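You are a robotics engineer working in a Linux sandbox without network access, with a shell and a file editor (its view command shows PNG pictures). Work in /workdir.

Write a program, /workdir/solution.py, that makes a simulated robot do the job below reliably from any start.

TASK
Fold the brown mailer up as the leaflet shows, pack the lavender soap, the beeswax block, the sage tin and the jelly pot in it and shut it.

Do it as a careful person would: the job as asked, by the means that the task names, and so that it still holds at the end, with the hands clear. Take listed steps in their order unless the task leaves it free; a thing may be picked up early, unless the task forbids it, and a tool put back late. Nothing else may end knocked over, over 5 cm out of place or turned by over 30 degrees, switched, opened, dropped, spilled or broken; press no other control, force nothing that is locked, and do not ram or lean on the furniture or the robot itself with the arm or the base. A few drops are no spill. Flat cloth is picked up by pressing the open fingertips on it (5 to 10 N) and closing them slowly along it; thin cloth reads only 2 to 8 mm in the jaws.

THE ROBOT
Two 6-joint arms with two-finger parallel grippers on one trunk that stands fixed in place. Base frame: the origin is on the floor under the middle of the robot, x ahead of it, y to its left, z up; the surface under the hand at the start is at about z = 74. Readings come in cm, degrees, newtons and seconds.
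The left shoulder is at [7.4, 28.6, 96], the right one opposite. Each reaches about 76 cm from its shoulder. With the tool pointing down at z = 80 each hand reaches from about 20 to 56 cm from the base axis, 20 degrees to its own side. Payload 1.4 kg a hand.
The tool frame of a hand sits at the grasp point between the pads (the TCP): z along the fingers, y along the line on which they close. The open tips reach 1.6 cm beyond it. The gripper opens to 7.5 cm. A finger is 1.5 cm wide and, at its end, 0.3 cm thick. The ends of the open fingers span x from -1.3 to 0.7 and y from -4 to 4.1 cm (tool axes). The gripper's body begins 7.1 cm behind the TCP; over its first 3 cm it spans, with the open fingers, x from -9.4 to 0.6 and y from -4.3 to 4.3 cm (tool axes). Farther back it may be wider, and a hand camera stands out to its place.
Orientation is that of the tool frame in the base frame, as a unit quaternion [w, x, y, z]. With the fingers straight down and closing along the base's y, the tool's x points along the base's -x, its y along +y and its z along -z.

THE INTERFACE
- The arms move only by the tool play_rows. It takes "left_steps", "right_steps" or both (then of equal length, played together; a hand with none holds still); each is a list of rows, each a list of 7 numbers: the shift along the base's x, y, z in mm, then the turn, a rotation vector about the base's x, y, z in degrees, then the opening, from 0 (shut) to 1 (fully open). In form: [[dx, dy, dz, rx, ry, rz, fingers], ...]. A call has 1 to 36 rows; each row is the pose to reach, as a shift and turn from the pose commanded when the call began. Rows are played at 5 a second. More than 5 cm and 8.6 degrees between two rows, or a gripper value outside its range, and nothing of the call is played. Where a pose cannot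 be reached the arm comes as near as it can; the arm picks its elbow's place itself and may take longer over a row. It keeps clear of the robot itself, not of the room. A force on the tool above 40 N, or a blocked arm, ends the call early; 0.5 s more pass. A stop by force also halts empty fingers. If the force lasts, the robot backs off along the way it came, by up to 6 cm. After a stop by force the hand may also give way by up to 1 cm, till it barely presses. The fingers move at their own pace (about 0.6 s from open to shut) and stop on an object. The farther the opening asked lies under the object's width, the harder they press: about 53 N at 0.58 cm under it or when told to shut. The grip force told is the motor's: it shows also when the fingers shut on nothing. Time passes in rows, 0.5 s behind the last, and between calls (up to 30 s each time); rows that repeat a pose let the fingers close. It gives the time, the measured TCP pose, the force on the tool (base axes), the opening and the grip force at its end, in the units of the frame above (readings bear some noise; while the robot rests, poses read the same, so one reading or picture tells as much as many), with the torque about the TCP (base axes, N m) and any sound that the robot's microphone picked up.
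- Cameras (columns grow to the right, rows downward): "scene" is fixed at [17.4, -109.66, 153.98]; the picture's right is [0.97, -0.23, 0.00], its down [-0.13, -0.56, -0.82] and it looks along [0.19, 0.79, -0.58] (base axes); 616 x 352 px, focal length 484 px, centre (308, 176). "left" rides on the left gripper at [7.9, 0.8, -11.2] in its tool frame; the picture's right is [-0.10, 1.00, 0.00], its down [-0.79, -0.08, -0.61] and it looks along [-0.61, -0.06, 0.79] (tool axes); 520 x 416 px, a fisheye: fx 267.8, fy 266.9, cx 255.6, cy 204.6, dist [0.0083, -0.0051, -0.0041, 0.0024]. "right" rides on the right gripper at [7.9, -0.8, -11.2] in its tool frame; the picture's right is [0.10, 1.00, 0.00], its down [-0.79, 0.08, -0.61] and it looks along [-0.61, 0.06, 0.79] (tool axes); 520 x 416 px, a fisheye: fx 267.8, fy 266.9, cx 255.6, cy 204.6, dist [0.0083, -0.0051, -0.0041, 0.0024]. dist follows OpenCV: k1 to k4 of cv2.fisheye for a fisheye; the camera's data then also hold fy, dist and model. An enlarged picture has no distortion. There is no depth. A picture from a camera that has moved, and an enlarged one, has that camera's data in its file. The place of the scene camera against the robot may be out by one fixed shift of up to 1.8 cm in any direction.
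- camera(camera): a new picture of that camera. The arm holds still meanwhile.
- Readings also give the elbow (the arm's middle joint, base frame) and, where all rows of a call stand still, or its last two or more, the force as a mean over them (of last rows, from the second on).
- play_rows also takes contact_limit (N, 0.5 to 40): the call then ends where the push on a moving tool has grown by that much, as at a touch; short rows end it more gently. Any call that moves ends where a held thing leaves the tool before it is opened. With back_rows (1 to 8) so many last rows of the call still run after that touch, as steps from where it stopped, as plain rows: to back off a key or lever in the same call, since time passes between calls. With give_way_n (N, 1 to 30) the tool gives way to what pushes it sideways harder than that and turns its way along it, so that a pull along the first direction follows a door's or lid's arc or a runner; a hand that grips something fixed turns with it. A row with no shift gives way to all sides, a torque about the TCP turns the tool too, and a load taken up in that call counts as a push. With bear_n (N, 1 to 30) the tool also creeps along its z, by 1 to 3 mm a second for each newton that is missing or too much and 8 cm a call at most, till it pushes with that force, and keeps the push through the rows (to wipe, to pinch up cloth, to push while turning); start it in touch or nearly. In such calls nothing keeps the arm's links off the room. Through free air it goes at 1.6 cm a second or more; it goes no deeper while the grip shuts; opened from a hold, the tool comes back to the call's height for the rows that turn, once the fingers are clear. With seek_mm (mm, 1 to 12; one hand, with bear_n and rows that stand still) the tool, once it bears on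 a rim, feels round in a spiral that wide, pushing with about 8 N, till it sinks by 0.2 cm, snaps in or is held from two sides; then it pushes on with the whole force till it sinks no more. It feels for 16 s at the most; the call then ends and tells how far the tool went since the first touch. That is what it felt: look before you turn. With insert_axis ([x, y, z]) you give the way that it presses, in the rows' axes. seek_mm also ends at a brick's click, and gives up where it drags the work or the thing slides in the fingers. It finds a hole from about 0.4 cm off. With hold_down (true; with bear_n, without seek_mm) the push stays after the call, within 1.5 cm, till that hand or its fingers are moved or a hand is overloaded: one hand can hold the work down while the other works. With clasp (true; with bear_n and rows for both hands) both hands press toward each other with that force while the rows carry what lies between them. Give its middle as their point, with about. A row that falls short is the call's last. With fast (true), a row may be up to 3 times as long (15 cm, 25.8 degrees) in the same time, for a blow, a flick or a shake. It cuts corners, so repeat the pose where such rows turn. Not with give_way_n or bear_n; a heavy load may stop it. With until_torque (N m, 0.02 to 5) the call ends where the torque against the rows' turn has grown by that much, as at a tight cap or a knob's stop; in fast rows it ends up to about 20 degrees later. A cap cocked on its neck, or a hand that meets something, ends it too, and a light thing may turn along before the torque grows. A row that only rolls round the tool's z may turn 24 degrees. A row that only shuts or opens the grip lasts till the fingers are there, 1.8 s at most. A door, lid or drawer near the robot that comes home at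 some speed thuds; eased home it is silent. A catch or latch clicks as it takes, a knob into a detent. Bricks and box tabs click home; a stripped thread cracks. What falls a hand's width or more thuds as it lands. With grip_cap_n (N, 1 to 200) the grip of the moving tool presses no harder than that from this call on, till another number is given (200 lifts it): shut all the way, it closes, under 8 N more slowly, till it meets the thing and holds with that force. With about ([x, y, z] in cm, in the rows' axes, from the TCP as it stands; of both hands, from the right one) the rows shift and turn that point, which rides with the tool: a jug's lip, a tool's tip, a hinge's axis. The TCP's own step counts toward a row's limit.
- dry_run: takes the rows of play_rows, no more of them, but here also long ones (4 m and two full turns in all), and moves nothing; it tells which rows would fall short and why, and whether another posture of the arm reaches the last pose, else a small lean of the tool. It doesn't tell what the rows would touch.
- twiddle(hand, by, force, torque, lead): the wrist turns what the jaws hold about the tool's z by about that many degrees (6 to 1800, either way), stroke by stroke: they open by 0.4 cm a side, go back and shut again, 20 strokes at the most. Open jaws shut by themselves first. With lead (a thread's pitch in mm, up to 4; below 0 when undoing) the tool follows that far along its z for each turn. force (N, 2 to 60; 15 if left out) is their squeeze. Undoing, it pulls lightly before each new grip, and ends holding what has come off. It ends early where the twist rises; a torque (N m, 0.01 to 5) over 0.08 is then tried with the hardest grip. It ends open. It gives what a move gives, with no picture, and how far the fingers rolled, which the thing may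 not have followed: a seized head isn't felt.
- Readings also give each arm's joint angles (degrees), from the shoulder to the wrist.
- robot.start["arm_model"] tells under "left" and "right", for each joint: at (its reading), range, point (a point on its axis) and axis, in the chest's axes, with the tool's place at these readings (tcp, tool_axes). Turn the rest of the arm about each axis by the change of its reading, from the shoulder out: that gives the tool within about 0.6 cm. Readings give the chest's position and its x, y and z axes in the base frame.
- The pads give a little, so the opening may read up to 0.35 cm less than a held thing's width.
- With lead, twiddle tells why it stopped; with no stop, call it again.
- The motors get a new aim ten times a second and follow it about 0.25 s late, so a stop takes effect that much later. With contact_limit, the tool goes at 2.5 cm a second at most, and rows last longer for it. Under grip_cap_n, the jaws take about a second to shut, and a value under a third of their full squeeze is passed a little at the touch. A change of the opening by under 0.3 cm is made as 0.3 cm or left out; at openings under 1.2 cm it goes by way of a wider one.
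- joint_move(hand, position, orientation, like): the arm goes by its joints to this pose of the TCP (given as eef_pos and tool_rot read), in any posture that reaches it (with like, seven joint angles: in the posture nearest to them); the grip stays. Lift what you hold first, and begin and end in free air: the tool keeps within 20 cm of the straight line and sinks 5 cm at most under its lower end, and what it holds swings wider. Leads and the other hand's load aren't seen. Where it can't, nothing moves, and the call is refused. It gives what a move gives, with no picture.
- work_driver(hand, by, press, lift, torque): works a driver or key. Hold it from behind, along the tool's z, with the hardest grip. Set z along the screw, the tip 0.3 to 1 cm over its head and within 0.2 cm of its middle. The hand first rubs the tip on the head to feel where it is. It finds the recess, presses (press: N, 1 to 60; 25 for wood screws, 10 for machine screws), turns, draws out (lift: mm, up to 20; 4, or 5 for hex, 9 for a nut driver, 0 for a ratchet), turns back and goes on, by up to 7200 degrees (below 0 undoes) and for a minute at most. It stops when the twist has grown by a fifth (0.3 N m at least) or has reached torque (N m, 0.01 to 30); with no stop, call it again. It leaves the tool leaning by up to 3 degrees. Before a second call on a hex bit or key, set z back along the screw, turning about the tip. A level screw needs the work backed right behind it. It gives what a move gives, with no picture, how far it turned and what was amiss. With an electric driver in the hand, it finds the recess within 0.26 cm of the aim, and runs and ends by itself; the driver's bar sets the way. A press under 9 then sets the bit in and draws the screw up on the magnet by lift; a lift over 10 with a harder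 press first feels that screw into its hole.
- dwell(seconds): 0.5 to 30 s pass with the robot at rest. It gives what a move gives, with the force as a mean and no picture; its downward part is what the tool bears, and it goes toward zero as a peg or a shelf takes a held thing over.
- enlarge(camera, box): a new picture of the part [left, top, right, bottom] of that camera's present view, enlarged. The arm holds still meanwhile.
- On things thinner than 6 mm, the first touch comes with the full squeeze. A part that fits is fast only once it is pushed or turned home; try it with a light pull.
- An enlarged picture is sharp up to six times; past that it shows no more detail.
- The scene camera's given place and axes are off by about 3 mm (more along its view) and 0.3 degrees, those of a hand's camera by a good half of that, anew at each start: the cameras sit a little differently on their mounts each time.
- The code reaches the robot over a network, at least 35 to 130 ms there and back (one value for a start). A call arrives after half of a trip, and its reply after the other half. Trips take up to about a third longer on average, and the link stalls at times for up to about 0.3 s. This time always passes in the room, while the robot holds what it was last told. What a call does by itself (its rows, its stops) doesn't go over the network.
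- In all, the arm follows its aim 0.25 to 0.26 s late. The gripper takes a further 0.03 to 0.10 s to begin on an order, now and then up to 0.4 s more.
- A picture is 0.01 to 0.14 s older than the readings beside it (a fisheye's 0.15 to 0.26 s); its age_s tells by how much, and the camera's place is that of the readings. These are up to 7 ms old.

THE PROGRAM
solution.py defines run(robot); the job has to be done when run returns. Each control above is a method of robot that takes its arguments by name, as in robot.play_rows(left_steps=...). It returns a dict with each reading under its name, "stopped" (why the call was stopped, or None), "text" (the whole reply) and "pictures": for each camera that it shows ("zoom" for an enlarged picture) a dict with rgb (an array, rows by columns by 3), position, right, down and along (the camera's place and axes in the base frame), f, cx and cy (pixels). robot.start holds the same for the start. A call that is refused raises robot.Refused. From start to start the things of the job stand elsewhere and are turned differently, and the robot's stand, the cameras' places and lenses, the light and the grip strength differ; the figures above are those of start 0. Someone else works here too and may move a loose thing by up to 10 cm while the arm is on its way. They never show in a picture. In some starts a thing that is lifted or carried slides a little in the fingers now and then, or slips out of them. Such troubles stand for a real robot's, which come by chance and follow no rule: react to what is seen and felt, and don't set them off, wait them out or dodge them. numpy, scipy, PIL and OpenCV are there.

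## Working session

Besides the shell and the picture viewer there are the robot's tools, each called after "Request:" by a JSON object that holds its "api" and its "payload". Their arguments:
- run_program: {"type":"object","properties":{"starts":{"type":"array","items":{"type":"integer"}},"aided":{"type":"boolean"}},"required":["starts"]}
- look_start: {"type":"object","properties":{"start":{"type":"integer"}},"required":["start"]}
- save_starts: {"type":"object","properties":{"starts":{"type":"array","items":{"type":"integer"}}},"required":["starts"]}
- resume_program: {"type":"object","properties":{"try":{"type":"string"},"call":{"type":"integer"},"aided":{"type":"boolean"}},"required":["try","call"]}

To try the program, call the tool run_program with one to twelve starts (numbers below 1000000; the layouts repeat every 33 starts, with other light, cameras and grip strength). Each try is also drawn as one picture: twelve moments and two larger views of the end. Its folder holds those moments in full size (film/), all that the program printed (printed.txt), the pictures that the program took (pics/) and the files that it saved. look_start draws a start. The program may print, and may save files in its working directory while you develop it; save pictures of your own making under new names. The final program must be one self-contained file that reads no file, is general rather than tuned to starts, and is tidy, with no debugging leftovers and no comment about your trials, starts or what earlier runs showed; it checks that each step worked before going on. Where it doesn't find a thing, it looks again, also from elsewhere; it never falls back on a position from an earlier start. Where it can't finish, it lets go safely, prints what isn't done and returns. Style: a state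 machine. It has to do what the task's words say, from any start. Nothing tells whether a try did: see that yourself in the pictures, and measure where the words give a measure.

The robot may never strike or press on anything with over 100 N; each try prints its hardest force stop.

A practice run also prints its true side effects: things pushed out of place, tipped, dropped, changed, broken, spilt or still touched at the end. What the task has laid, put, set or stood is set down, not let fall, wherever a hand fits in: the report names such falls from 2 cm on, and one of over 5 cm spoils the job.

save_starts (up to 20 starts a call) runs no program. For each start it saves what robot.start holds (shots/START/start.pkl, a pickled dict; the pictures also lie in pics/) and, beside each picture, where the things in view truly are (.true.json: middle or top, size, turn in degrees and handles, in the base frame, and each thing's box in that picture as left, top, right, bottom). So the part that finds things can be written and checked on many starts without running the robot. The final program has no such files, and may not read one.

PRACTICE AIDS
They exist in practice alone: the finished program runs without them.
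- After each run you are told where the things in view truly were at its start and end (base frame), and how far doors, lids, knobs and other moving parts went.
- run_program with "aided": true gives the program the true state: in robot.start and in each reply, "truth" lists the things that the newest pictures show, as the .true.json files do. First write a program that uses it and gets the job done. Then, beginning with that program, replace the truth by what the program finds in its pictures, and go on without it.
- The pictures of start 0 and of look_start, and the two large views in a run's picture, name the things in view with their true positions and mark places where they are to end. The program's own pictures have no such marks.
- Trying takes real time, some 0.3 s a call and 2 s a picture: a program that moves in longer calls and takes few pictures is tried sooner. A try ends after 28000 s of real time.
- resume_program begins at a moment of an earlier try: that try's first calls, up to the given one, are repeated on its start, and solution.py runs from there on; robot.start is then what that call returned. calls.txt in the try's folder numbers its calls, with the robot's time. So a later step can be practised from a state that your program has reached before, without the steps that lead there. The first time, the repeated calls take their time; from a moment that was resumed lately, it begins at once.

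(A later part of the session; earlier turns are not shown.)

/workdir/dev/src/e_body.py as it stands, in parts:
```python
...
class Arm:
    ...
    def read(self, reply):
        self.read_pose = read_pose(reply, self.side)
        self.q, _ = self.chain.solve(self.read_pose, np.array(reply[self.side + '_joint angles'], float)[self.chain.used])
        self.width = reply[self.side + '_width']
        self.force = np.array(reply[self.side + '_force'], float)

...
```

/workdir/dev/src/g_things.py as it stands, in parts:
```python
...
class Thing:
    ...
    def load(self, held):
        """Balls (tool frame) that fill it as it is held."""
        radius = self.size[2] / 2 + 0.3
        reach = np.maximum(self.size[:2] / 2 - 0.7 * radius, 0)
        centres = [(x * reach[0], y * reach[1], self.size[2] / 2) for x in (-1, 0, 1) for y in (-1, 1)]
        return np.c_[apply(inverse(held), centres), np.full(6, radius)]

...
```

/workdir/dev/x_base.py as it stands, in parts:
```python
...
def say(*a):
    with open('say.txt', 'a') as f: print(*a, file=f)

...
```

View /workdir/runs/102_start129/film.png

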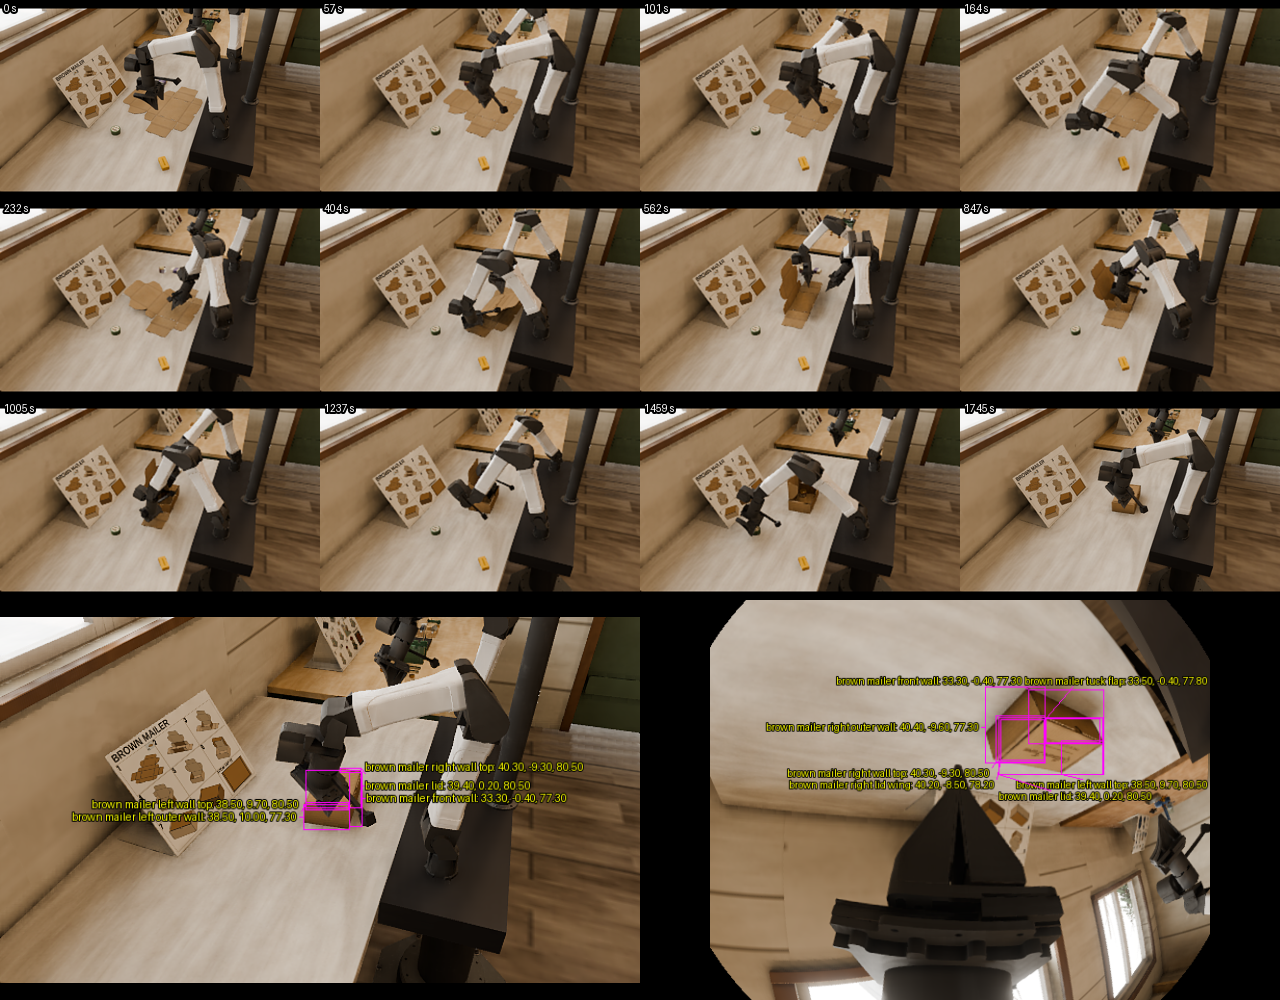

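```bash
cd /workdir/dev && for s in 129 124 128; do echo == $s; tail -22 ../runs/102_start$s/say.txt | cut -c1-190; done; df -h /workdir | tail -1
```

```text
== 129
#760 steer l[-0.9 1.5 9.9] lag[-0.8 -0.2 -0.3] F[2 -1 4] w4.9 | lid 48
   #761 look r 0.73 [41.1  0.1] 2.0 lid 49~1(48) tuck 117~9(132)
   #762 look l 0.54 [41.1  0.1] 2.0 tuck 116~2(132)
#763 steer l[-1.2 1.6 9.1] lag[-0.9 -0.2 -0.4] F[2 -2 5] w4.9 | lid 54
   #764 look r 0.7 [41.1  0.1] 2.0 lid 55~1(55) tuck 117~9(132)
   #765 look l 0.49 [41.1  0.1] 2.1 tuck 117~9(132)
#766 steer l[-1.6 1.6 8.1] lag[-0.9 -0.2 -0.4] F[1 -2 4] w4.9 | lid 63
   #767 look r 0.78 [41.1  0.1] 2.0 lid 65~1(64) tuck 117~9(132)
   #768 look l 0.51 [41.1  0.1] 2.1 tuck 97~1(131)
#772 steer l[-1.6 1.6 7.8] lag[-1. -0.2 -0.4] F[3 0 1] w4.5 | tuck 136 lid 66
   #773 look r 0.76 [41.   0.2] 2.4 lid 68~1(66) tuck 117~9(136)
   #774 look l 0.51 [40.9  0.1] 2.3 tuck 95~1(136)
#775 shut_lid l[-4.7 1.4 6.6] lag[-0.7 -0.2 -0.3] F[2 0 14] w6.2 | BOX 39.4 0.2 6 t0 lid 88 tuck 92 SOAP [-2.5  5.2  1.5] t0 BLOCK [-1.6  0.2  1.3] t0 TIN [-3.4 -4.8  1.5] t0
#777 shut_lid l[-4.9 1.8 8.5] lag[0. -0.3 0.6] F[0 0 -1] w6.2 | 
#778 reach_for<shut_lid l[-4.6 1.8 17.6] lag[-0.2 -0.3 0.5] F[-1 0 -1] w6.2 | 
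   #780 look l 0.56 [39.6 -0.1] 5.0 lid 90~35(88)
   #782 look l 0.62 [39.8 -0.1] 5.2 lid 89~1(88)
#724 shut shut_lid | BOX 39.4 0.2 6 lid 88 tuck 91
STATE 782 at call 782
#784 reach_for<loosen_hands l[-11.1 8. 19.9] lag[-0. -0. -0.1] F[0 1 0] w0.0 | 
#786 reach_for<loosen_hands r[-9.6 -19.2 23.] lag[-0.2 0.1 -0.] F[0 1 -1] w0.0 | 
END #788 cpu 133 real 2587
== 124
#915 steer l[-1.7 1.6 7.9] lag[-0.7 -0.2 -0.3] F[2 -2 2] w4.8 | lid 66
   #916 look r 0.76 [40.9 -0. ] 0.2 lid 67~1(66) tuck 117~9(130)
   #917 look l 0.53 [40.8 -0. ] 0.2 tuck 98~1(130)
#921 steer l[-1.7 1.7 7.7] lag[-1. -0.2 -0.3] F[2 -1 0] w4.3 | BOX 40.5 0.2 0 t0 tuck 136
   #922 look r 0.76 [40.8  0. ] 0.6 lid 69~1(68) tuck 117~9(136)
   #923 look l 0.54 [40.7  0. ] 0.6 tuck 95~1(136)
#924 shut_lid l[-4.7 1.5 6.4] lag[-0.7 -0.3 -0.1] F[0 -1 14] w6.4 | BOX 39.5 0.4 2 t0 lid 91 tuck 88 SOAP [-2.1  5.2  1.5] t0 BLOCK [-1.5  0.1  1.3] t0 TIN [-3.6 -5.   1.5] t0
#926 shut_lid l[-4.8 1.8 8.6] lag[-0. -0.3 0.4] F[1 0 -1] w6.4 | lid 89 tuck 91
#927 reach_for<shut_lid l[-4.5 1.6 17.8] lag[-0.4 -0.1 0.3] F[1 0 -1] w6.4 | 
   #929 look l 0.72 [39.8  0. ] 2.0 lid 88~0(89)
#871 shut shut_lid | BOX 39.5 0.4 2 back 91 lid 89 tuck 91
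STATE 929 at call 929
   plan press<press_lid<shut l 0.0 0s (0 0 c40) (0 0 c40) [-2.5  0.   9.6]
   #932 look l 0.75 [39.7  0.1] 2.1 
#933 press<press_lid l[-2.7 0.1 6.2] lag[0.1 -0. 0.5] F[0 -2 15] w0.0 | lid 91 tuck 88
#935 press<press_lid l[-2.4 -0.1 9.6] lag[-0.1 0.1 0.] F[0 0 -1] w0.0 | 
   #937 look l 0.83 [39.7  0.1] 2.2 lid 87~0(90)
#929 shut press_lid | 
STATE 937 at call 937
#939 reach_for<loosen_hands l[-0. 13.6 19.] lag[-0.1 -0.1 0.3] F[-1 -1 -1] w0.0 | 
#941 reach_for<loosen_hands r[-12. -34.1 28.7] lag[-0.1 0.1 0.3] F[-1 1 -2] w0.0 | 
END #943 cpu 150 real 2910
== 128
#770 steer l[-1.5 1.8 8.1] lag[-0.9 -0.4 -0.4] F[2 -2 3] w4.8 | lid 64
   #771 look r 0.73 [41.5 -0.1] 0.2 lid 66~1(64) tuck 117~9(134)
   #772 look l 0.55 [41.4 -0.1] 0.1 tuck 97~1(134)
#776 steer l[-1.6 1.8 7.8] lag[-1. -0.4 -0.3] F[2 -2 1] w4.2 | BOX 41.3 0.2 1 t0 tuck 139 lid 67
   #777 look r 0.78 [41.5  0. ] 0.7 lid 69~1(67) tuck 117~9(139)
   #778 look l 0.59 [41.3 -0. ] 0.6 tuck 95~1(139)
#779 shut_lid l[-4.7 1.5 6.6] lag[-0.8 -0.2 -0.4] F[0 0 15] w6.3 | BOX 40.1 0.1 3 t0 lid 88 tuck 92 SOAP [-2.4  5.4  1.5] t0 BLOCK [-1.1  0.4  1.3] t0 TIN [-3.3 -4.7  1.5] t0 POT [ 1.4 -4.9 
#781 shut_lid l[-4.8 1.9 8.6] lag[-0.1 -0.4 0.5] F[0 -1 -1] w6.3 | lid 83 tuck 96
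#782 reach_for<shut_lid l[-4.6 1.9 17.6] lag[-0.3 -0.4 0.4] F[0 0 -1] w6.3 | 
   #784 look l 0.57 [40.  -0.1] 1.7 lid 84~1(83) tuck 90~2(96)
#730 shut shut_lid | BOX 40.0 0.1 3 back 91 lid 83 tuck 96(b90)
STATE 784 at call 784
   plan press<press_lid<shut l 0.0 0s (0 0 c40) (0 0 c40) [-2.5  0.   9.6]
   #790 look l 0.82 [39.9 -0.2] 2.2 tuck 90~2(96)
#791 press<press_lid l[-2.7 -0.2 6.2] lag[0.2 0.2 0.4] F[0 0 12] w0.0 | lid 91 tuck 88
#793 press<press_lid l[-2.5 0. 9.5] lag[0. -0.1 0.2] F[0 1 0] w0.0 | 
   #795 look l 0.66 [39.9 -0.2] 2.4 lid 88~0(91)
#784 shut press_lid | lid 91(b88) tuck 89
STATE 795 at call 795
#797 reach_for<loosen_hands l[0.2 13.7 19.2] lag[-0.1 -0.1 0.2] F[0 -1 -2] w0.0 | 
#799 reach_for<loosen_hands r[-12.4 -33.9 28.6] lag[-0.2 0.1 0.3] F[-2 1 -1] w0.0 | 
END #801 cpu 138 real 2745
/dev/vda        252G   11G   72G  13% /
```

```bash
cd /workdir/dev && for d in ../runs/102_start* ../runs/098_start*; do grep -E "press<press_home" $d/say.txt | grep -E "plan|F\[-?[0-9]+ -?[0-9]+ [0-9][0-9]\]" | sed 's/press<press_home[<a-z_]*//' | cut -c1-150 | paste - - | sed "s/^/$(basename $d | cut -c10-) /" | sed 's/  */ /g' | cut -c1-200; done
```

```text
101 plan r 0.1 0s (10 0 c-80) (10 0 c-80) [ 1. -9.4 9.8]	#459 r[0.8 -9.3 6.3] lag[0.4 0. 0.5] F[0 1 20] w0.0 | topR 90 innerR 91
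101 plan l 0.2 0s (10 -17 c58) (10 -17 c58) [0.6 8.7 9.9]	#517 l[-0.1 9. 6.] lag[0.9 -0.4 0.9] F[-1 -2 19] w0.0 | topL 85 innerL 95
104 plan r 0.1 0s (10 0 c-60) (10 0 c-60) [ 1.2 -9.6 9.8]	#418 r[0.9 -9.6 6.2] lag[0.3 0.1 0.5] F[1 0 21] w0.0 | topR 94 innerR 87
104 plan l 0.2 0s (17 -10 c-120) (17 -10 c-120) [0.9 9.2 9.8]	#472 l[0.2 9.5 5.9] lag[0.7 -0.3 0.9] F[-1 0 19] w0.0 | topL 88 innerL 92
105 plan r 0.0 0s (0 0 c-59) (0 0 c-59) [ 0.7 -9.3 9.7]	 plan l 0.2 0s (17 -10 c-120) (17 -10 c-120) [0.9 9.2 9.8]
105 #542 l[0.4 9.8 6.2] lag[0.5 -0.6 0.7] F[0 1 22] w0.0 | topL 87 innerL 92 backearL 90	
109 plan r 0.1 0s (10 0 c-80) (10 0 c-80) [ 1. -9.4 9.8]	#378 r[0.6 -9.4 6.2] lag[0.5 0.1 0.6] F[0 1 18] w0.0 | topR 91 innerR 89
109 plan l 0.2 0s (17 -10 c-120) (17 -10 c-120) [0.9 9.2 9.8]	#440 l[0.1 9.7 5.9] lag[0.9 -0.5 1.] F[1 0 18] w0.0 | topL 85 innerL 95
111 plan r 0.0 0s (0 0 c-59) (0 0 c-59) [ 0.7 -9.3 9.7]	 plan l 0.2 0s (10 -17 c58) (10 -17 c58) [0.6 8.7 9.9]
111 #489 l[-0. 8.9 6.1] lag[0.7 -0.3 0.8] F[-1 -1 18] w0.0 | topL 84 innerL 95	
113 plan r 0.1 0s (0 0 c-59) (0 0 c-59) [ 0.7 -9.3 9.7]	#498 r[0.5 -9.4 6.3] lag[0.2 0.1 0.4] F[1 1 20] w0.0 | topR 90 innerR 90
113 plan l 0.2 0s (17 -10 c-120) (17 -10 c-120) [0.9 9.2 9.8]	#573 l[-0.2 9.5 5.8] lag[1.2 -0.4 1.1] F[1 -1 18] w0.0 | topL 87 innerL 92
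118 plan l 0.2 0s (17 -10 c59) (17 -10 c59) [0.9 9.2 9.8]	#477 l[0.4 9.6 6.2] lag[0.6 -0.4 0.6] F[-3 -1 21] w0.0 | topL 91 innerL 89
118 plan r 0.2 0s (17 10 c119) (17 10 c119) [ 0.9 -9.2 9.8]	#531 r[0.1 -9.5 5.9] lag[0.9 0.3 1.1] F[1 -1 20] w0.0 | topR 88 innerR 92
121 plan r 0.0 0s (0 0 c-59) (0 0 c-59) [ 0.7 -9.3 9.7]	#418 r[0.5 -9.2 6.1] lag[0.2 -0.1 0.6] F[2 0 20] w0.0 | topR 88 innerR 91
121 plan l 0.2 0s (17 -10 c-120) (17 -10 c-120) [0.9 9.2 9.8]	#469 l[0.3 9.4 6.3] lag[0.6 -0.2 0.5] F[-3 1 22] w0.0 | topL 88 innerL 91
122 plan r 0.1 0s (10 0 c-60) (10 0 c-60) [ 1.2 -9.6 9.8]	#443 r[1.1 -9.5 6.3] lag[0.3 0.1 0.5] F[0 0 21] w0.0 | topR 94 innerR 86
122 plan l 0.2 0s (10 -17 c-101) (10 -17 c-101) [0.9 8.7 9.9]	#504 l[0.5 9. 6.6] lag[0.3 -0.3 0.3] F[-2 1 22] w0.0 | 
124 plan l 0.2 0s (20 0 c80) (20 0 c80) [1. 9.6 9.8]	#488 l[0.6 9.5 6.3] lag[0.6 -0. 0.6] F[-1 -1 20] w0.0 | topL 93 innerL 88
124 plan r 0.2 0s (17 10 c119) (17 10 c119) [ 0.9 -9.2 9.8]	#544 r[0.2 -9.6 6.1] lag[0.7 0.4 0.8] F[-1 -1 20] w0.0 | topR 89 innerR 91
128 plan r 0.1 0s (10 0 c-80) (10 0 c-80) [ 1. -9.4 9.8]	#432 r[0.8 -9.4 6.4] lag[0.3 0.1 0.4] F[-1 0 20] w0.0 | topR 89 innerR 91
128 plan l 0.2 0s (17 -10 c-120) (17 -10 c-120) [0.9 9.2 9.8]	#484 l[0.3 9.4 6.1] lag[0.8 -0.2 0.7] F[0 0 20] w0.0 | topL 88 innerL 91
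129 plan r 0.0 0s (0 0 c-59) (0 0 c-59) [ 0.7 -9.3 9.7]	#427 r[0.5 -9.3 6.2] lag[0.2 -0.1 0.4] F[-1 1 22] w0.0 | topR 90 innerR 91
129 plan l 0.2 0s (10 -17 c58) (10 -17 c58) [0.6 8.7 9.9]	#483 l[-0. 8.9 6.1] lag[0.8 -0.4 0.9] F[-1 -1 20] w0.0 | topL 86 innerL 94
46 plan r 0.0 0s (0 0 c-59) (0 0 c-59) [ 0.7 -9.3 9.7]	#485 r[0.2 -9.4 6.] lag[0.5 0. 0.7] F[1 1 18] w0.0 | topR 87 innerR 93
46 plan l 0.2 0s (17 -10 c-120) (17 -10 c-120) [0.9 9.2 9.8]	#539 l[0.2 9.3 6.2] lag[0.8 -0.1 0.7] F[0 1 21] w0.0 | topL 89 innerL 92
66 plan r 0.1 0s (10 0 c-60) (10 0 c-60) [ 1.2 -9.6 9.8]	#399 r[1. -9.5 6.5] lag[0.2 -0. 0.4] F[-1 -1 21] w0.0 | topR 91 innerR 89
66 plan l 0.2 0s (17 -10 c-120) (17 -10 c-120) [0.9 9.2 9.8]	#453 l[0.4 9.5 6.2] lag[0.6 -0.3 0.7] F[-1 1 20] w0.0 | topL 88 innerL 92
67 plan r 0.1 0s (10 0 c-60) (10 0 c-60) [ 1.2 -9.6 9.8]	#402 r[0.8 -9.5 6.4] lag[0.4 0. 0.4] F[-2 0 21] w0.0 | topR 95 innerR 86
67 plan l 0.2 0s (17 -10 c-120) (17 -10 c-120) [0.9 9.2 9.8]	#459 l[0.1 9.6 5.9] lag[0.9 -0.4 1.] F[1 1 18] w0.0 | topL 88 innerL 91
73 plan r 0.1 0s (10 0 c-80) (10 0 c-80) [ 1. -9.4 9.8]	#445 r[0.8 -9.3 6.2] lag[0.4 0. 0.6] F[-2 -1 21] w0.0 | topR 91 innerR 89
73 plan l 0.2 0s (17 -10 c-120) (17 -10 c-120) [0.9 9.2 9.8]	#501 l[0.3 9.5 6.2] lag[0.6 -0.3 0.6] F[-1 1 21] w0.0 | topL 89 innerL 92
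75 plan l 0.1 0s (10 0 c40) (10 0 c40) [1.3 9.5 9.8]	#471 l[0.9 9.7 6.6] lag[0.4 -0.2 0.2] F[-1 0 23] w0.0 | topL 95 innerL 86
75 plan r 0.3 0s (17 10 c119) (17 10 c119) [ 0.9 -9.2 9.8]	#529 r[0.2 -9.5 5.9] lag[0.7 0.3 0.9] F[0 1 19] w0.0 | topR 88 innerR 93 frontearR 90
82 plan r 0.1 0s (10 0 c-60) (10 0 c-60) [ 1.2 -9.6 9.8]	#472 r[0.6 -9.7 6.2] lag[0.6 0.1 0.5] F[0 0 20] w0.0 | 
82 plan l 0.2 0s (10 -17 c58) (10 -17 c58) [0.6 8.7 9.9]	#524 l[-0.2 8.8 5.9] lag[0.9 -0.2 1.] F[-1 -2 17] w0.0 | topL 94 innerL 86
85 plan r 0.1 0s (10 0 c-60) (10 0 c-60) [ 1.2 -9.6 9.8]	#423 r[0.6 -9.5 6.2] lag[0.6 -0. 0.6] F[0 0 19] w0.0 | topR 93 innerR 87
85 plan l 0.2 0s (10 -17 c58) (10 -17 c58) [0.6 8.7 9.9]	#478 l[0.3 9.2 6.5] lag[0.5 -0.5 0.4] F[-2 1 21] w0.0 | topL 94 innerL 87
86 plan r 0.1 0s (10 0 c-80) (10 0 c-80) [ 1. -9.4 9.8]	#507 r[0.3 -9.2 5.9] lag[0.7 -0.2 0.9] F[-1 2 19] w0.0 | topR 91 innerR 89
86 plan l 0.2 0s (17 -10 c-120) (17 -10 c-120) [0.9 9.2 9.8]	#565 l[0.4 9.6 6.3] lag[0.6 -0.4 0.5] F[0 0 22] w0.0 | topL 88 innerL 92
92 plan r 0.1 0s (10 0 c-80) (10 0 c-80) [ 1. -9.4 9.8]	#487 r[0.6 -9.5 6.3] lag[0.4 0.1 0.4] F[-1 -1 20] w0.0 | topR 90 innerR 90
92 plan l 0.2 0s (17 -10 c-120) (17 -10 c-120) [0.9 9.2 9.8]	#547 l[0.2 9.7 5.9] lag[0.7 -0.5 1.] F[0 0 20] w0.0 | topL 87 innerL 93
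94 plan r 0.1 0s (10 0 c-80) (10 0 c-80) [ 1. -9.4 9.8]	#400 r[0.7 -9.3 6.] lag[0.5 0.1 0.8] F[0 0 18] w0.0 | topR 89 innerR 90
94 plan l 0.3 0s (10 -17 c-101) (10 -17 c-101) [0.9 8.7 9.9]	#457 l[0.1 8.9 6.7] lag[0.8 -0.2 0.1] F[-2 2 24] w0.0 | 
```

```bash
cd /workdir/dev && python3 - <<'E'
import pickle
f=open('../runs/102_start105/log.pkl','rb'); last=None
while True:
    try: d=pickle.load(f)
    except EOFError: break
    if d['r'].get('truth'): last=d
for t in last['r']['truth']:
    print({k:v for k,v in t.items() if k not in ('box','boxes')})
E
```

```text
{'name': 'brown mailer', 'centre': [39.4, -0.1, 74.1], 'size': [19.6, 12.3, 0.3], 'yaw': -91.0, 'tilt': 0, 'foot_top_z': [74.0, 74.3]}
{'name': 'lavender soap', 'centre': [38.8, 5.1, 75.5], 'size': [7.0, 4.4, 2.4], 'yaw': -177.0, 'tilt': 0, 'foot_top_z': [74.3, 76.7]}
{'name': 'brown mailer inside', 'top': [39.8, -0.1, 74.3], 'size': [15.2, 9.6], 'yaw': -91.0}
{'name': 'beeswax block', 'centre': [39.3, 0.2, 75.3], 'size': [6.4, 3.2, 2.0], 'yaw': -178.0, 'tilt': 0, 'foot_top_z': [74.3, 76.3]}
{'name': 'sage tin', 'centre': [37.1, -4.8, 75.5], 'size': [4.9, 4.9, 2.4], 'yaw': -79.0, 'tilt': 0, 'foot_top_z': [74.3, 76.7]}
{'name': 'jelly pot', 'centre': [42.2, -5.5, 76.2], 'size': [4.3, 4.3, 3.9], 'yaw': 132.0, 'tilt': 0, 'foot_top_z': [74.3, 78.2]}
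{'name': 'brown mailer left wall top', 'centre': [39.5, 9.4, 80.4], 'moves': 'turns', 'axis': [1.0, -0.01, 0.0], 'pivot': [39.5, 9.8, 80.4], 'now': 92.5, 'shut_open': [90.0, 0.0]}
{'name': 'brown mailer right wall top', 'centre': [39.3, -9.6, 80.5], 'moves': 'turns', 'axis': [-1.0, 0.01, 0.0], 'pivot': [39.3, -10.0, 80.5], 'now': 79.0, 'shut_open': [90.0, 0.0]}
{'name': 'brown mailer left front ear', 'centre': [36.0, 9.4, 77.2], 'handles': [[38.2, 9.4, 76.8]], 'moves': 'turns', 'axis': [0.01, 0.0, -1.0], 'pivot': [33.3, 9.4, 77.4], 'now': 89.5, 'shut_open': [90.0, 0.0]}
{'name': 'brown mailer left outer wall', 'centre': [39.5, 9.7, 77.3], 'moves': 'turns', 'axis': [1.0, -0.01, 0.0], 'pivot': [39.5, 9.7, 74.1], 'now': 89.6, 'shut_open': [90.0, 0.0]}
{'name': 'brown mailer right front ear', 'centre': [35.9, -9.6, 77.2], 'handles': [[38.1, -9.6, 76.8]], 'moves': 'turns', 'axis': [-0.01, 0.0, 1.0], 'pivot': [33.1, -9.5, 77.4], 'now': 89.6, 'shut_open': [90.0, 0.0]}
{'name': 'brown mailer right outer wall', 'centre': [39.3, -10.0, 77.3], 'moves': 'turns', 'axis': [-1.0, 0.01, 0.0], 'pivot': [39.3, -9.9, 74.1], 'now': 89.7, 'shut_open': [90.0, 0.0]}
{'name': 'brown mailer left inner wall', 'centre': [39.5, 9.0, 77.3], 'handles': [[39.5, 9.0, 75.0]], 'moves': 'turns', 'axis': [1.0, -0.01, 0.0], 'pivot': [39.5, 9.1, 80.4], 'now': 86.8, 'shut_open': [90.0, 0.0]}
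{'name': 'brown mailer left lid wing', 'centre': [39.5, 8.5, 77.9], 'handles': [[38.3, 8.5, 75.6]], 'moves': 'turns', 'axis': [-1.0, 0.01, -0.04], 'pivot': [39.7, 8.6, 80.2], 'now': 91.5, 'shut_open': [90.0, 0.0]}
{'name': 'brown mailer right inner wall', 'centre': [39.3, -9.3, 77.5], 'handles': [[39.3, -9.2, 75.2]], 'moves': 'turns', 'axis': [-1.0, 0.01, 0.0], 'pivot': [39.3, -9.3, 80.6], 'now': 100.3, 'shut_open': [90.0, 0.0]}
{'name': 'brown mailer right lid wing', 'centre': [39.3, -8.8, 77.9], 'handles': [[38.1, -8.9, 75.6]], 'moves': 'turns', 'axis': [1.0, -0.01, 0.04], 'pivot': [39.5, -8.8, 80.2], 'now': 89.1, 'shut_open': [90.0, 0.0]}
```

```bash
cd /workdir/dev && for s in 105 111; do grep -B3 -A5 -m1 "plan press<press_home" ../runs/102_start$s/say.txt | cut -c1-200; echo; done; grep -A5 "plan press<press_home.* l " ../runs/102_start122/say.txt | cut -c1-200; sed -n 235,286p src/j_fold.py
```

```text
#476 roll<side_walls r[-1.8 -9.3 2.3] lag[0.3 -0.1 -0.3] F[-3 -1 8] w0.9 | 
#477 grip<roll r[-1.8 -9.3 2.1] lag[0.3 -0.1 -0.1] F[-1 0 1] w3.0 | 
#478 roll<side_walls r[-1.6 -9.3 9.4] lag[0.2 -0.1 0.2] F[0 0 -1] w3.0 | 
   plan press<press_home<side_ r 0.0 0s (0 0 c-59) (0 0 c-59) [ 0.7 -9.3  9.7]
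   #481 look r 0.41 [40.6  0.7] -0.2 topR 90~2(79) innerR 90~2(100)
#485 press<press_home r[3.5 -6.8 7.] lag[-0.1 0.1 -0.1] F[0 0 0] w0.0 | topR 79
#486 press<press_home r[0.7 -9.5 9.2] lag[-0. 0.2 0.5] F[0 0 -1] w0.0 | 
#464 side_walls roll:r=2 press_home:r | front 88(b95) oR 90 tR 79(b90) iR 100(b90) feR 90
STATE 486 at call 486

#423 roll<side_walls r[-0.8 -9.4 2.4] lag[0.4 0.1 -0.2] F[-4 0 7] w0.9 | 
#424 grip<roll r[-0.7 -9.4 2.4] lag[0.4 0.1 -0.1] F[-1 -1 1] w3.0 | 
#425 roll<side_walls r[-0.1 -9.1 9.9] lag[-0.2 -0.2 -0.1] F[0 0 -1] w3.0 | 
   plan press<press_home<side_ r 0.0 0s (0 0 c-59) (0 0 c-59) [ 0.7 -9.3  9.7]
   #429 look r 0.74 [41.4 -0.1] 2.6 topR 90~2(79) innerR 90~2(100)
#433 press<press_home r[3.9 -6.6 6.9] lag[-0.1 0.1 -0.] F[0 0 1] w0.0 | 
#434 press<press_home r[0.6 -9.5 9.3] lag[0.1 0.2 0.4] F[0 0 0] w0.0 | 
#409 side_walls roll:r=2 press_home:r | oR 90 tR 79(b90) iR 100(b90) feR 90
STATE 434 at call 434

   plan press<press_home<side_ l 0.2 0s (10 -17 c-101) (10 -17 c-101) [0.9 8.7 9.9]
   #503 look l 0.66 [42.1  0.5] -5.4 topL 90~2(80) innerL 90~2(99)
#504 press<press_home l[0.5 9. 6.6] lag[0.3 -0.3 0.3] F[-2 1 22] w0.0 | 
#505 press<press_home l[1.1 8.6 10.1] lag[-0.3 0.1 -0.2] F[0 0 -1] w0.0 | 
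#473 side_walls roll:l=2 press_home:l | oL 90 tL 80(b90) iL 99(b90)
STATE 505 at call 505
        if rolled >= 85 and raised < 90:
            poses, push = drawn_back(poses, np.interp(raised, (70, 90), (1.6, 0.4))), force * panel_poses(folds)[outer][:3, 2]
        return Station(poses, min(width, OPEN), push, folds, wall_of(side))

    def plan_roll(self, side):
        """The inner finger leads the flap over the ears; the outer one then comes down outside, and the two squeeze."""
        raised, top, inner = (self.belief.angles[name] for name in flap_of(side))
        rolled = np.clip(top + inner, 4, 165)
        if rolled < 85:
            stations = [self.rolling(side, raised - 14, rolled, 0, reach=8), self.rolling(side, raised - 8, rolled, 0)]
        else:
            stations = [self.rolling(side, raised, rolled, 0, slack=1.5) for _ in range(2)]
            stations[0].poses = drawn_back(stations[0].poses, 7.0)
        stations += [self.rolling(side, (raised + 85) / 2, rolled + 4, 1.5), self.rolling(side, 88, rolled + 14, 3)]
        stations += [self.rolling(side, 90, a, np.interp(a, (35, 80, 105, 150, 180), (4, 5, 4, 4, 0)))
                     for a in (35, 55, 72, 88, 105, 120, 135, 150, 165, 180) if a > rolled + 14]
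        return self.plan_rigid(side, stations)

    def squeeze(self, side, T):
        """Closes a rolled wall; if its tabs stick on the floor, the fingers take hold anew, lower down, and lift as they close."""
        self.grip(side, 0)
        for lift in (4, 8, 12, 16):
            if self.arms[side].width > 1.2:
                self.go({side: Way(shifted(T, -0.7 * Z), 2.8)}, speed=0.8, hold=3)
                self.go({side: Way(shifted(T, -0.7 * Z), 1.5, lift * Z)}, speed=0.8)
                self.go({side: Way(shifted(T, -0.7 * Z), 0, lift * Z)}, hold=6)

    def roll(self, side):
        """Rolls a side wall over the ears, squeezes it and drags its tabs down till they click."""
        course = self.prepare([(partial(self.plan_roll, side), spots) for spots in (self.side_spots(OTHER[side], 4.7), FLOOR_SPOTS)], 22)
        clicks = self.clicks
        self.shove(side, course.ways[1:], speed=0.8)
        self.busy.add(side)
        for _ in range(3):
            self.squeeze(side, course.ways[-1].T)
            for push in (0, 12, 18, 24, 29):
                if self.clicks == clicks and (not push or self.reply[side + '_grip_force'] < 20):
                    self.go({side: Way(self.meant(side), 0, -push * Z)}, speed=0.8, hold=5, grip_cap_n=9)
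            self.go({side: self.meant(side)})
            if self.clicks > clicks:
                break
            self.go({side: [Way(self.meant(side), 2.0), course.ways[-1].T]}, speed=0.8, hold=4, grip_cap_n=200)
        self.grip(side, 3.0)
        self.go({side: shifted(self.meant(side), 7.5 * Z)}, speed=1.5, grip_cap_n=200)
        self.busy.discard(side)

    def sprang_open(self, side):
        """Looks whether a side wall has come unrolled."""
        outer, top, inner = flap_of(side)
        for name, angle, spread in ((outer, 48, 6), (top, 30, 2), (inner, 35, 25)):
            self.belief.expect(name, angle, spread)
        return self.inspect(side, outer) < 75
```

```bash
cd /workdir/dev && cat src/i_hands.py
```

```text
# ---------------------------------------------------------------- holding, pushing and pinching card

SUFFIX = {'left': 'L', 'right': 'R'}
WALLS = ('front', 'back')
MOMENT = dict(front=31, back=31, lid=28, tuck=22, frontear=9, backear=9, wing=17, outer=20)
ELASTIC, KEPT = 14.0, 0.66
UPRIGHT = ATTITUDES[ATTITUDES[:, 2, 2] < -0.7]
SIDELONG = {side: np.array([hand(0 * Z, slanting(ahead, -lean * SIGN[side]), heading(back))[:3, :3]
                            for ahead in range(-20, 51, 10) for lean in (57, 62) for back in (160, 180, 200)]) for side in SIDES}
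FLOOR_HALF, RIM = np.array([6.15, 9.83]), 6.6
FLOOR_SPOTS = [(u, v, CARD) for u in (-2.5, 0, 2.5) for v in (-6, -3, 0, 3, 6)]


def crease_of(angles, name):
    T = panel_poses(angles)[name]
    return apply(T, PANELS[name][1]), T[:3, :3] @ PANELS[name][2]


def spot_on(angles, panel, spot, sense=1):
    """A point on a panel's outer face, and the direction of the push that folds it; with sense -1 the inner face."""
    T = panel_poses(angles)[panel]
    return apply(T, [*spot, CARD * (sense < 0)]), sense * T[:3, 2]


def lever(angles, crease, point, towards):
    origin, axis = crease_of(angles, crease)
    return np.cross(point - origin, towards) @ axis


def tipping(spots, force, way):
    """For each spot that is held down with this force: a cost that grows as a push comes near to tipping or turning the mailer."""
    point, push = apply(way.T, TIP * Z), way.push
    load = force + 1.0 - push[2]
    centre = (force * spots[:, :2] - push[2] * point[:2] + push[:2] * (point[2] - 0.6 * spots[:, 2:])) / load
    turning = np.abs(np.cross(point - spots, push * (1, 1, 0))[:, 2]) / (5 * load)
    margin = (FLOOR_HALF - np.abs(centre)) / np.clip(FLOOR_HALF - np.abs(spots[:, :2]), 0.1, 3.5)
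    return penalty(margin.min(axis=1)) * (point[2] > 2) + turning ** 2


def wall_of(side):
    """The panels that make up a finished side wall."""
    return [name + SUFFIX[side] for name in ('outer', 'top', 'inner', 'frontear', 'backear')]


def pinching(spots, directions):
    """Poses (flat blank's frame) that pinch the card at these spots, the fingers pointing in these directions."""
    return np.array([hand(np.r_[spot, CARD / 2] + TIP * heading(a), heading(a), heading(a + b))
                     for spot in spots for a in directions for b in (90, -90)])


def stages(first, last, step):
    return np.linspace(first, last, 2 + int(abs(last - first) / step))


def rest_of(most):
    """The angle to which a crease springs back after it was held for a while at this one."""
    return KEPT * max(most - ELASTIC, 0)


class Touch:
    """A spot on a panel for one hand's shut fingertips to push, and the spots where the other hand may hold the mailer.
    A sidelong finger comes in from the side, under the lid's wing."""

    def __init__(self, side, panel, spot, holds, sidelong=False):
        self.side, self.panel, self.spot, self.holds, self.sidelong = side, panel, spot, holds, sidelong
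        self.attitudes = SIDELONG[side] if sidelong else ATTITUDES
        self.spare = ('wing' + SUFFIX[side], 'lid', 'backear' + SUFFIX[side]) if sidelong else ()
        self.sense = 1

    def at(self, angles):
        return spot_on(angles, self.panel, self.spot, self.sense)

    def entry(self, T):
        return shifted(T, (0, (17.5 - abs(self.spot[1])) * SIGN[self.side], 0.6)) if self.sidelong else drawn_back(T, 4.0)


class Hands(Lookout):
    """One hand holds the mailer down while the other pushes or turns a panel. Poses are in the mailer's frame."""

    def __init__(self, robot):
        super().__init__(robot)
        self.holder, self.pinches, self.locked, self.working = None, False, set(), []
        self.most, self.attempts = dict.fromkeys(NAMES, 0.0), Counter()

    def approach(self, course):
        if course.cost >= AWKWARD:
            raise NoRoom(f'the {course.side} hand finds no room')
        self.belief.nudged(0.15, 0.5)
        self.arrive(course.side, course.ways[0])
        self.working = [name for name, angle in self.belief.angles.items()
                        if any(abs(station.folds.get(name, angle) - angle) > 12 for station in course.stations)]

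    def free_first(self):
        return sorted(SIDES, key=lambda side: side == self.holder)

    def side_spots(self, side, height=RIM):
        """Where the mailer can be held at one side: at this height of the finished wall, or on its flap while that lies flat."""
        if side in self.locked:
            return [(u, 9.5 * SIGN[side], height) for u in (-3, -1.5, 0, 1.5, 3)]
        flat = self.belief.angles['outer' + SUFFIX[side]] < 8
        return [(u, v * SIGN[side], CARD) for u in (-3, -1.5, 0, 1.2) for v in (13, 14.3)] if flat else FLOOR_SPOTS

    def plan_hold(self, course, spots, force):
        """How the other hand can press on one of these spots, or pinch a wall there, clear of a course; no stations if it does so already."""
        side, pinch = OTHER[course.side], CARD < spots[0][2] < RIM
        surroundings = dict(others=self.swept(course), cloud=self.wake(course))

        def holding(poses):
            places = poses[:, :3, 3] + TIP * poses[:, :3, 2]
            on_floor = (np.abs(places[:, :2]) < FLOOR_HALF).all(axis=1) & (not pinch)
            off_centre = (np.abs(places[:, 0]) < FLOOR_HALF[0]) * (places[:, 0] / (4 + places[:, 2])) ** 2
            unsteady = np.where(on_floor, np.max([tipping(places, force, way) for way in course.ways], axis=0), off_centre)
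            return Station(poses, 3.0 * pinch, -force * Z, spare=wall_of(side) * pinch, dislike=unsteady + (3 - 2 * pinch) * (1 + poses[:, 2, 2]))

        if self.holder == side and cdist([self.tip(side)], spots).min() < 2.2:
            cost = self.awkwardness(side, holding(self.meant(side)[None]), **surroundings)[0]
            if cost < 1.4:
                return Course(side, [], [], cost)
        if pinch:
            down = holding(np.array([hand(spot, leaning(0, ahead), back * X) for spot in spots for ahead in range(0, 45, 7) for back in (-1, 1)]))
        else:
            down = holding(np.vstack([touching(np.array(spot), -Z, UPRIGHT) for spot in spots]))
        return self.plan_rigid(side, [down, Station(shifted(down.poses, (3 + down.grip / 2) * Z), down.grip)], **surroundings)

    def touch_down(self, side, T):
        """Lowers the shut fingertips from just above a pose till they rest on the card."""
        self.go({side: shifted(T, 0.7 * Z)}, speed=1.0)
        self.settle([side], 0.15, 2)
        self.go({side: [shifted(T, -0.4 * Z), Way(shifted(T, -0.2 * Z), None, -4 * Z)]}, speed=0.7)

    def bear_down(self, side, force, pinches=False):
        if not self.go({side: Way(self.here(side), None, -force * Z)}):
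            raise Trouble(f'the {side} hand cannot bear down on the mailer')
        self.holder, self.pinches = side, pinches
        self.busy.add(side)
        self.check_hold()

    def hold(self, course, force, lying=True):
        """Presses the mailer on the table; lying tells whether it lies flat there already."""
        side = course.side
        if course.cost >= AWKWARD:
            raise NoRoom(f'the {side} hand finds no place to hold the mailer')
        if course.stations:
            down, above = course.ways
            self.let_go()
            (self.arrive if lying else self.bring)(side, above)
            if down.grip:
                self.go({side: down.T}, speed=1.2)
                self.settle([side], 0.2, 2)
                self.grip(side, 0)
            else:
                self.touch_down(side, down.T)
                if lying:
                    self.felt(side, TABLE + apply(down.T, TIP * Z)[2] - np.abs(down.T[2, :2]) @ (0.6, 0.3))
            self.bear_down(side, force, down.grip > 0)

    def check_hold(self):
        side = self.holder
        if side and self.meant(side)[2, 3] - self.here(side)[2, 3] > 1.5:
            raise Trouble(f'the {side} hand slid off the mailer')

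    def let_go(self):
        if self.holder:
            side, self.holder = self.holder, None
            self.busy.discard(side)
            T = self.here(side)
            if self.pinches:
                self.go({side: T})
                self.grip(side, 3.0)
            self.go({side: [T, shifted(T, (3 + 2 * self.pinches) * Z)]}, speed=1.2)
            self.belief.loosen([wall for wall in WALLS if self.belief.angles[wall] > 50], 2.5)

    def choose(self, options, force):
        """Of several (planner of a course, spots to hold), the course and the hold that both hands can do best."""
        plans = []
        for planner, spots in options:
            course = planner()
            if course.cost < AWKWARD:
                plans.append((course, self.plan_hold(course, spots, force)))
                if max(part.cost for part in plans[-1]) < 1.0:
                    break
        if not plans:
            raise NoRoom('the hands find no room')
        return min(plans, key=lambda plan: max(part.cost for part in plan))

    def prepare(self, options, force=18):
        course, hold = self.choose(options, force)
        self.hold(hold, force)
        self.approach(course)
        return course

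    def shove(self, side, path, speed=1.0):
        """One hand pushes along its ways while the holder leans against the level part of the push."""
        paths = {side: path}
        if self.holder:
            T, down = self.meant(self.holder), self.arms[self.holder].push[2]
            paths[self.holder] = [Way(T, None, (*(-0.6 * way.push[:2]), down)) for way in path]
        if not self.go(paths, speed=speed):
            raise Trouble(f'the {side} hand was stopped')
        self.check_hold()

    def spring(self, crease, angle):
        """The moment (N cm) with which a crease resists at this angle."""
        most = max(angle, self.most[crease])
        return MOMENT[crease.rstrip('LR')] * np.clip((angle - rest_of(most)) / max(most - rest_of(most), 13), 0, 1)

    def creased(self, crease, angle, held=False):
        """Notes how far a crease was bent; gives the angle at which it should come to rest."""
        self.most[crease] = max(self.most[crease], angle - 2 - (0 if held else 0.12 * angle))
        return min(rest_of(self.most[crease]), angle)

    def loaded(self, touch, folds):
        """Fold angles and force as a touch holds the first of these folds; the other creases give."""
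        angles, crease = {**self.belief.angles, **folds}, next(iter(folds))
        point, towards = touch.at(angles)
        force = max(self.spring(crease, angles[crease]) / lever(angles, crease, point, towards), 0)
        for name in np.array(NAMES)[ANCESTORS[NAMES.index(touch.panel)]]:
            if name not in folds:
                stiffness = 13 if len(self.locked) == 2 and name == 'back' else MOMENT[name.rstrip('LR')] / 11
                angles[name] += np.clip(force * lever(angles, name, point, towards) / stiffness, -11, 11)
        return angles, force

    def finger_station(self, touch, folds, off=0.0, attitudes=None):
        """A fingertip on its spot, or off cm before it."""
        attitudes = touch.attitudes if attitudes is None else attitudes
        angles, force = ({**self.belief.angles, **folds}, 0) if off else self.loaded(touch, folds)
        point, towards = touch.at(angles)
        point = np.maximum(point - off * towards, (-np.inf, -np.inf, 0.9 if touch.sidelong else 1.1))
        facing = attitudes[:, :, 2] @ towards
        dislike = (0.15 + 0.04 * force) * np.sqrt(np.maximum(1 - facing ** 2, 0)) + (0.6 if touch.sidelong else 2.5) * np.maximum(0.15 - facing, 0)
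        dislike += (np.maximum(-0.45 - facing, 0) / 0.15) ** 2
        return Station(touching(point, towards, attitudes), 0, force * towards, angles, touch.spare, dislike)

    def plan_push(self, touch, crease, angles, off):
        """A fingertip's course through these angles of a crease."""
        before = self.finger_station(touch, {crease: angles[0]}, off)
        before.folds = {crease: min(angles[0], self.belief.angles[crease])}
        stations = [Station(touch.entry(before.poses), folds=before.folds), before] + [self.finger_station(touch, {crease: a}) for a in angles]
        course = self.plan_supple(touch.side, stations)
        course.touch = touch
        return course

    def reached(self, touch, crease, angle):
        """The angle to which the fingertip, as it reads, has pushed a crease that should be at this one."""
        angles = self.loaded(touch, {crease: angle})[0]
        point, towards = touch.at(angles)
        origin, axis = crease_of(angles, crease)
        contact = self.tip(touch.side) + np.abs(towards @ self.here(touch.side)[:3, :2]) @ (0.6, 0.3) * towards
        return angle + angle_about(axis, point - origin, contact - origin)

    def bend(self, crease, touches, to, dwell=0, off=1.2, force=18):
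        """Pushes a crease round to an angle by one of these touches; gives the hand that did."""
        sense = np.sign(to - self.belief.angles[crease])

        def start():
            return max(self.belief.angles[crease] - sense * min(1.5 * self.belief.doubts[crease], 10), 0)

        angles = stages(start(), to, 24)
        for touch in touches:
            touch.sense = sense
        course = self.prepare([(partial(self.plan_push, touch, crease, angles, off), touch.holds) for touch in touches], force)
        side, touch, first = course.side, course.touch, start()

        def way(angle, off=0.0):
            k = np.interp(sense * angle, sense * angles, range(len(angles)))
            i = min(int(k), len(angles) - 2)
            attitude = blend(course.ways[i + 2].T, course.ways[i + 3].T, k - i)[None, :3, :3]
            return self.finger_station(touch, {crease: angle}, off, attitude).way(0)

        self.go({side: self.finger_station(touch, {crease: first}, off, course.ways[1].T[None, :3, :3]).way(0)}, speed=1.0)
        self.shove(side, [way(a) for a in stages(first, to, 12)])
        aim, got = to, self.reached(touch, crease, to)
        for _ in range(3):
            step, before = np.clip(1.2 * (to - got), -10, 10), got
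            if sense * step < 4:
                break
            aim += step
            self.shove(side, [way(aim)])
            got = self.reached(touch, crease, to)
            if (got - before) / step < 0.45:
                break
        for waited in range(0, dwell, 30):
            self.robot.dwell(seconds=min(dwell - waited, 30))
        rest = self.creased(crease, got, dwell > 0)
        self.shove(side, [way(a) for a in stages(to, rest - 3 * sense, 12)[1:]] + [way(rest - 3 * sense, off)], speed=1.2)
        self.reach_for(side, touch.entry(self.meant(side)))
        self.belief.expect(crease, rest, 7)
        self.belief.nudged(0.3, 1)
        return side

    def plan_drag(self, side, track, **surroundings):
        """Shut fingertips press on something and slide it over the table along these points."""
        poses = [touching(point, -Z) for point in track]
        pulls = [0 * Z] + [3 * (b - a) / max(np.linalg.norm(b - a), 1) for a, b in zip(track, track[1:])]
        stations = [Station(drawn_back(poses[0], 6), dislike=3 * (1 + ATTITUDES[:, 2, 2])), Station(poses[0])]
        stations += [Station(at, push=pull - 8 * Z) for at, pull in zip(poses, pulls)]
        return self.plan_rigid(side, stations + [Station(poses[-1]), Station(shifted(poses[-1], 4 * Z))], **surroundings)

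    def plan_twist(self, side, panel, spots, directions, steps, places=None):
        """A pinch on a panel that can stay as it is through these changes of the folds, with the mailer at these places."""
        wall = panel.startswith('outer')
        spare = wall_of(side) if wall else [panel]
        grips, angles = shifted(pinching(spots, directions), 0.35 * wall * Z), self.belief.angles
        places = places or [None] * len(steps)
        first, last = panel_poses(angles)[panel] @ grips, panel_poses({**angles, **steps[-1]})[panel] @ grips
        stations = ([Station(drawn_back(first, 5.5), 3.0), Station(first, 3.0, spare=spare)]
                    + [Station(panel_poses({**angles, **folds})[panel] @ grips, CARD, folds=folds, spare=spare, place=place)
                       for folds, place in zip(steps, places)]
                    + [Station(drawn_back(last, 4.0), 2.0, folds=steps[-1], spare=spare, place=places[-1])])
        course = self.plan_rigid(side, stations)
        course.panel, course.pinch = panel, grips[course.picks[0]]
        return course

    def twist(self, course, steps):
        self.go({course.side: [panel_poses({**self.belief.angles, **folds})[course.panel] @ course.pinch for folds in steps]}, speed=1.2)

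    def seize(self, course):
        self.twist(course, [{}])
        self.settle([course.side], 0.2)
        self.grip(course.side, 0)
        self.busy.add(course.side)

    def release(self, side, distance=7.5):
        self.grip(side, 2.0)
        self.busy.discard(side)
        self.reach_for(side, drawn_back(self.meant(side), distance))
```

```bash
cd /workdir/dev && python3 - <<'E'
import pickle, numpy as np
np.set_printoptions(precision=1,suppress=True,linewidth=200)
for run,rng in (('105',range(480,487)),('129',range(425,429))):
  f=open('../runs/102_start%s/log.pkl'%run,'rb')
  while True:
    try: d=pickle.load(f)
    except EOFError: break
    if d['n'] in rng:
        r=d['r']; k=d['kw']
        print(d['n'],d['name'],{a:(len(b),np.array(b[-1])) if 'steps' in a else b for a,b in k.items() if a in('left_steps','right_steps','hand')}, r.get('right_eef_pos'), r.get('left_eef_pos'), r.get('stopped'), [l[:200] for l in r['text'].split('\n') if 'reach' in l or 'would' in l or 'clear' in l])
E
grep -h "out of reach" ../runs/102_start*/say.txt | sed 's/^#[0-9]* //' | awk '{print $1}' | sort | uniq -c | sort -rn | head -20
```

```text
480 play_rows {'right_steps': (1, array([ 4.3,  3.8, -0.5,  0.7, -0.9,  0.1,  0. ]))} [41.95, -7.64, 85.81] [41.06, 14.96, 75.65] None []
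481 camera {} None None None []
482 play_rows {'right_steps': (14, array([-56.7, -20.6, -86. ,  -3.8,  12. ,  -2.7,   0. ]))} [43.9, -5.05, 83.19] [41.3, 14.66, 75.97] stopped in row 14 (right hand): the arm was blocked (forearm on something outside); the commanded pose is now the measured one []
483 joint_move {'hand': 'left'} [43.93, -5.04, 83.22] [41.31, 14.59, 76.04] None []
484 play_rows {'left_steps': (10, array([-64.7,  49.1, -57. ,  15.1,  12.3,  -0.2,   0. ]))} [43.92, -5.04, 83.21] [40.94, 14.99, 75.6] None []
485 joint_move {'hand': 'right'} [43.97, -5.12, 83.27] [40.94, 14.99, 75.59] None []
486 play_rows {'right_steps': (4, array([-23.9, -20.5,  35.4,  -8.3,   3.2,   2.4,   0. ]))} [41.3, -7.48, 85.2] [40.94, 14.99, 75.59] None []
425 play_rows {'right_steps': (1, array([-1.3,  0. ,  0.2, -0.1,  0.2,  0.1,  0. ]))} [41.82, -8.74, 85.56] [39.77, 14.5, 75.65] None []
426 camera {} None None None []
427 play_rows {'right_steps': (14, array([-32.5,  -9.9, -82.9,  -0.6,   9. ,   1.4,   0. ]))} [41.71, -8.64, 82.03] [39.78, 14.49, 75.65] None []
428 play_rows {'right_steps': (9, array([ 41.5,  13. ,  99.6,   2.2, -11.3,  -0. ,   0. ]))} [42.14, -8.75, 85.62] [39.77, 14.5, 75.65] None []
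```

```bash
cd /workdir/dev && python3 - <<'E'
import pickle, glob, re
for d0 in sorted(glob.glob('../runs/102_start*')+glob.glob('../runs/098_start*')):
  f=open(d0+'/log.pkl','rb'); say=open(d0+'/say.txt').read().split('\n')
  while True:
    try: d=pickle.load(f)
    except EOFError: break
    s=d['r'].get('stopped')
    if s and 'left the tool' not in s:
        l=[x for x in say if re.match(r'#(\d+) ',x) and d['n']<=int(re.match(r'#(\d+) ',x)[1])<d['n']+6]
        print(d0[8:],d['n'],s[8:90],'|',l[0][:70] if l else '')
E
```

```text
098_start58 77 in row 4 (left hand): the force on the tool passed its limit at 40 N (the readings | #79 touch_down<swivel<turn l[0.1 0.2 0.3] lag[0. 0. -0.] F[0 0 4] w7.5
098_start66 643 in row 5 (left hand): the force on the tool passed its limit at 40 N (the readings | #645 take_up<towards_slot<p l[-12.3 23.4 0.3] lag[-0. -0. 0.] F[-1 1 5
098_start75 825 (right hand): the force on the tool passed its limit at 40 N (the readings are fro | #826 shut_lid r[-2.4 -0.3 11.5] lag[-2.4 -1.2 -2.4] F[0 0 -2] w6.4 | l
102_start105 482 in row 14 (right hand): the arm was blocked (forearm on something outside); the co | #485 press<press_home r[3.5 -6.8 7.] lag[-0.1 0.1 -0.1] F[0 0 0] w0.0 
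102_start111 430 in row 14 (right hand): the arm was blocked (forearm on something outside); the co | #433 press<press_home r[3.9 -6.6 6.9] lag[-0.1 0.1 -0.] F[0 0 1] w0.0 
102_start113 536 in row 8 (right hand): the arm was blocked; the commanded pose is now the measured | #538 bear_down<hold r[-0.7 -8.5 5.9] lag[-0. 0. -0.] F[-1 -1 0] w0.8 |
```

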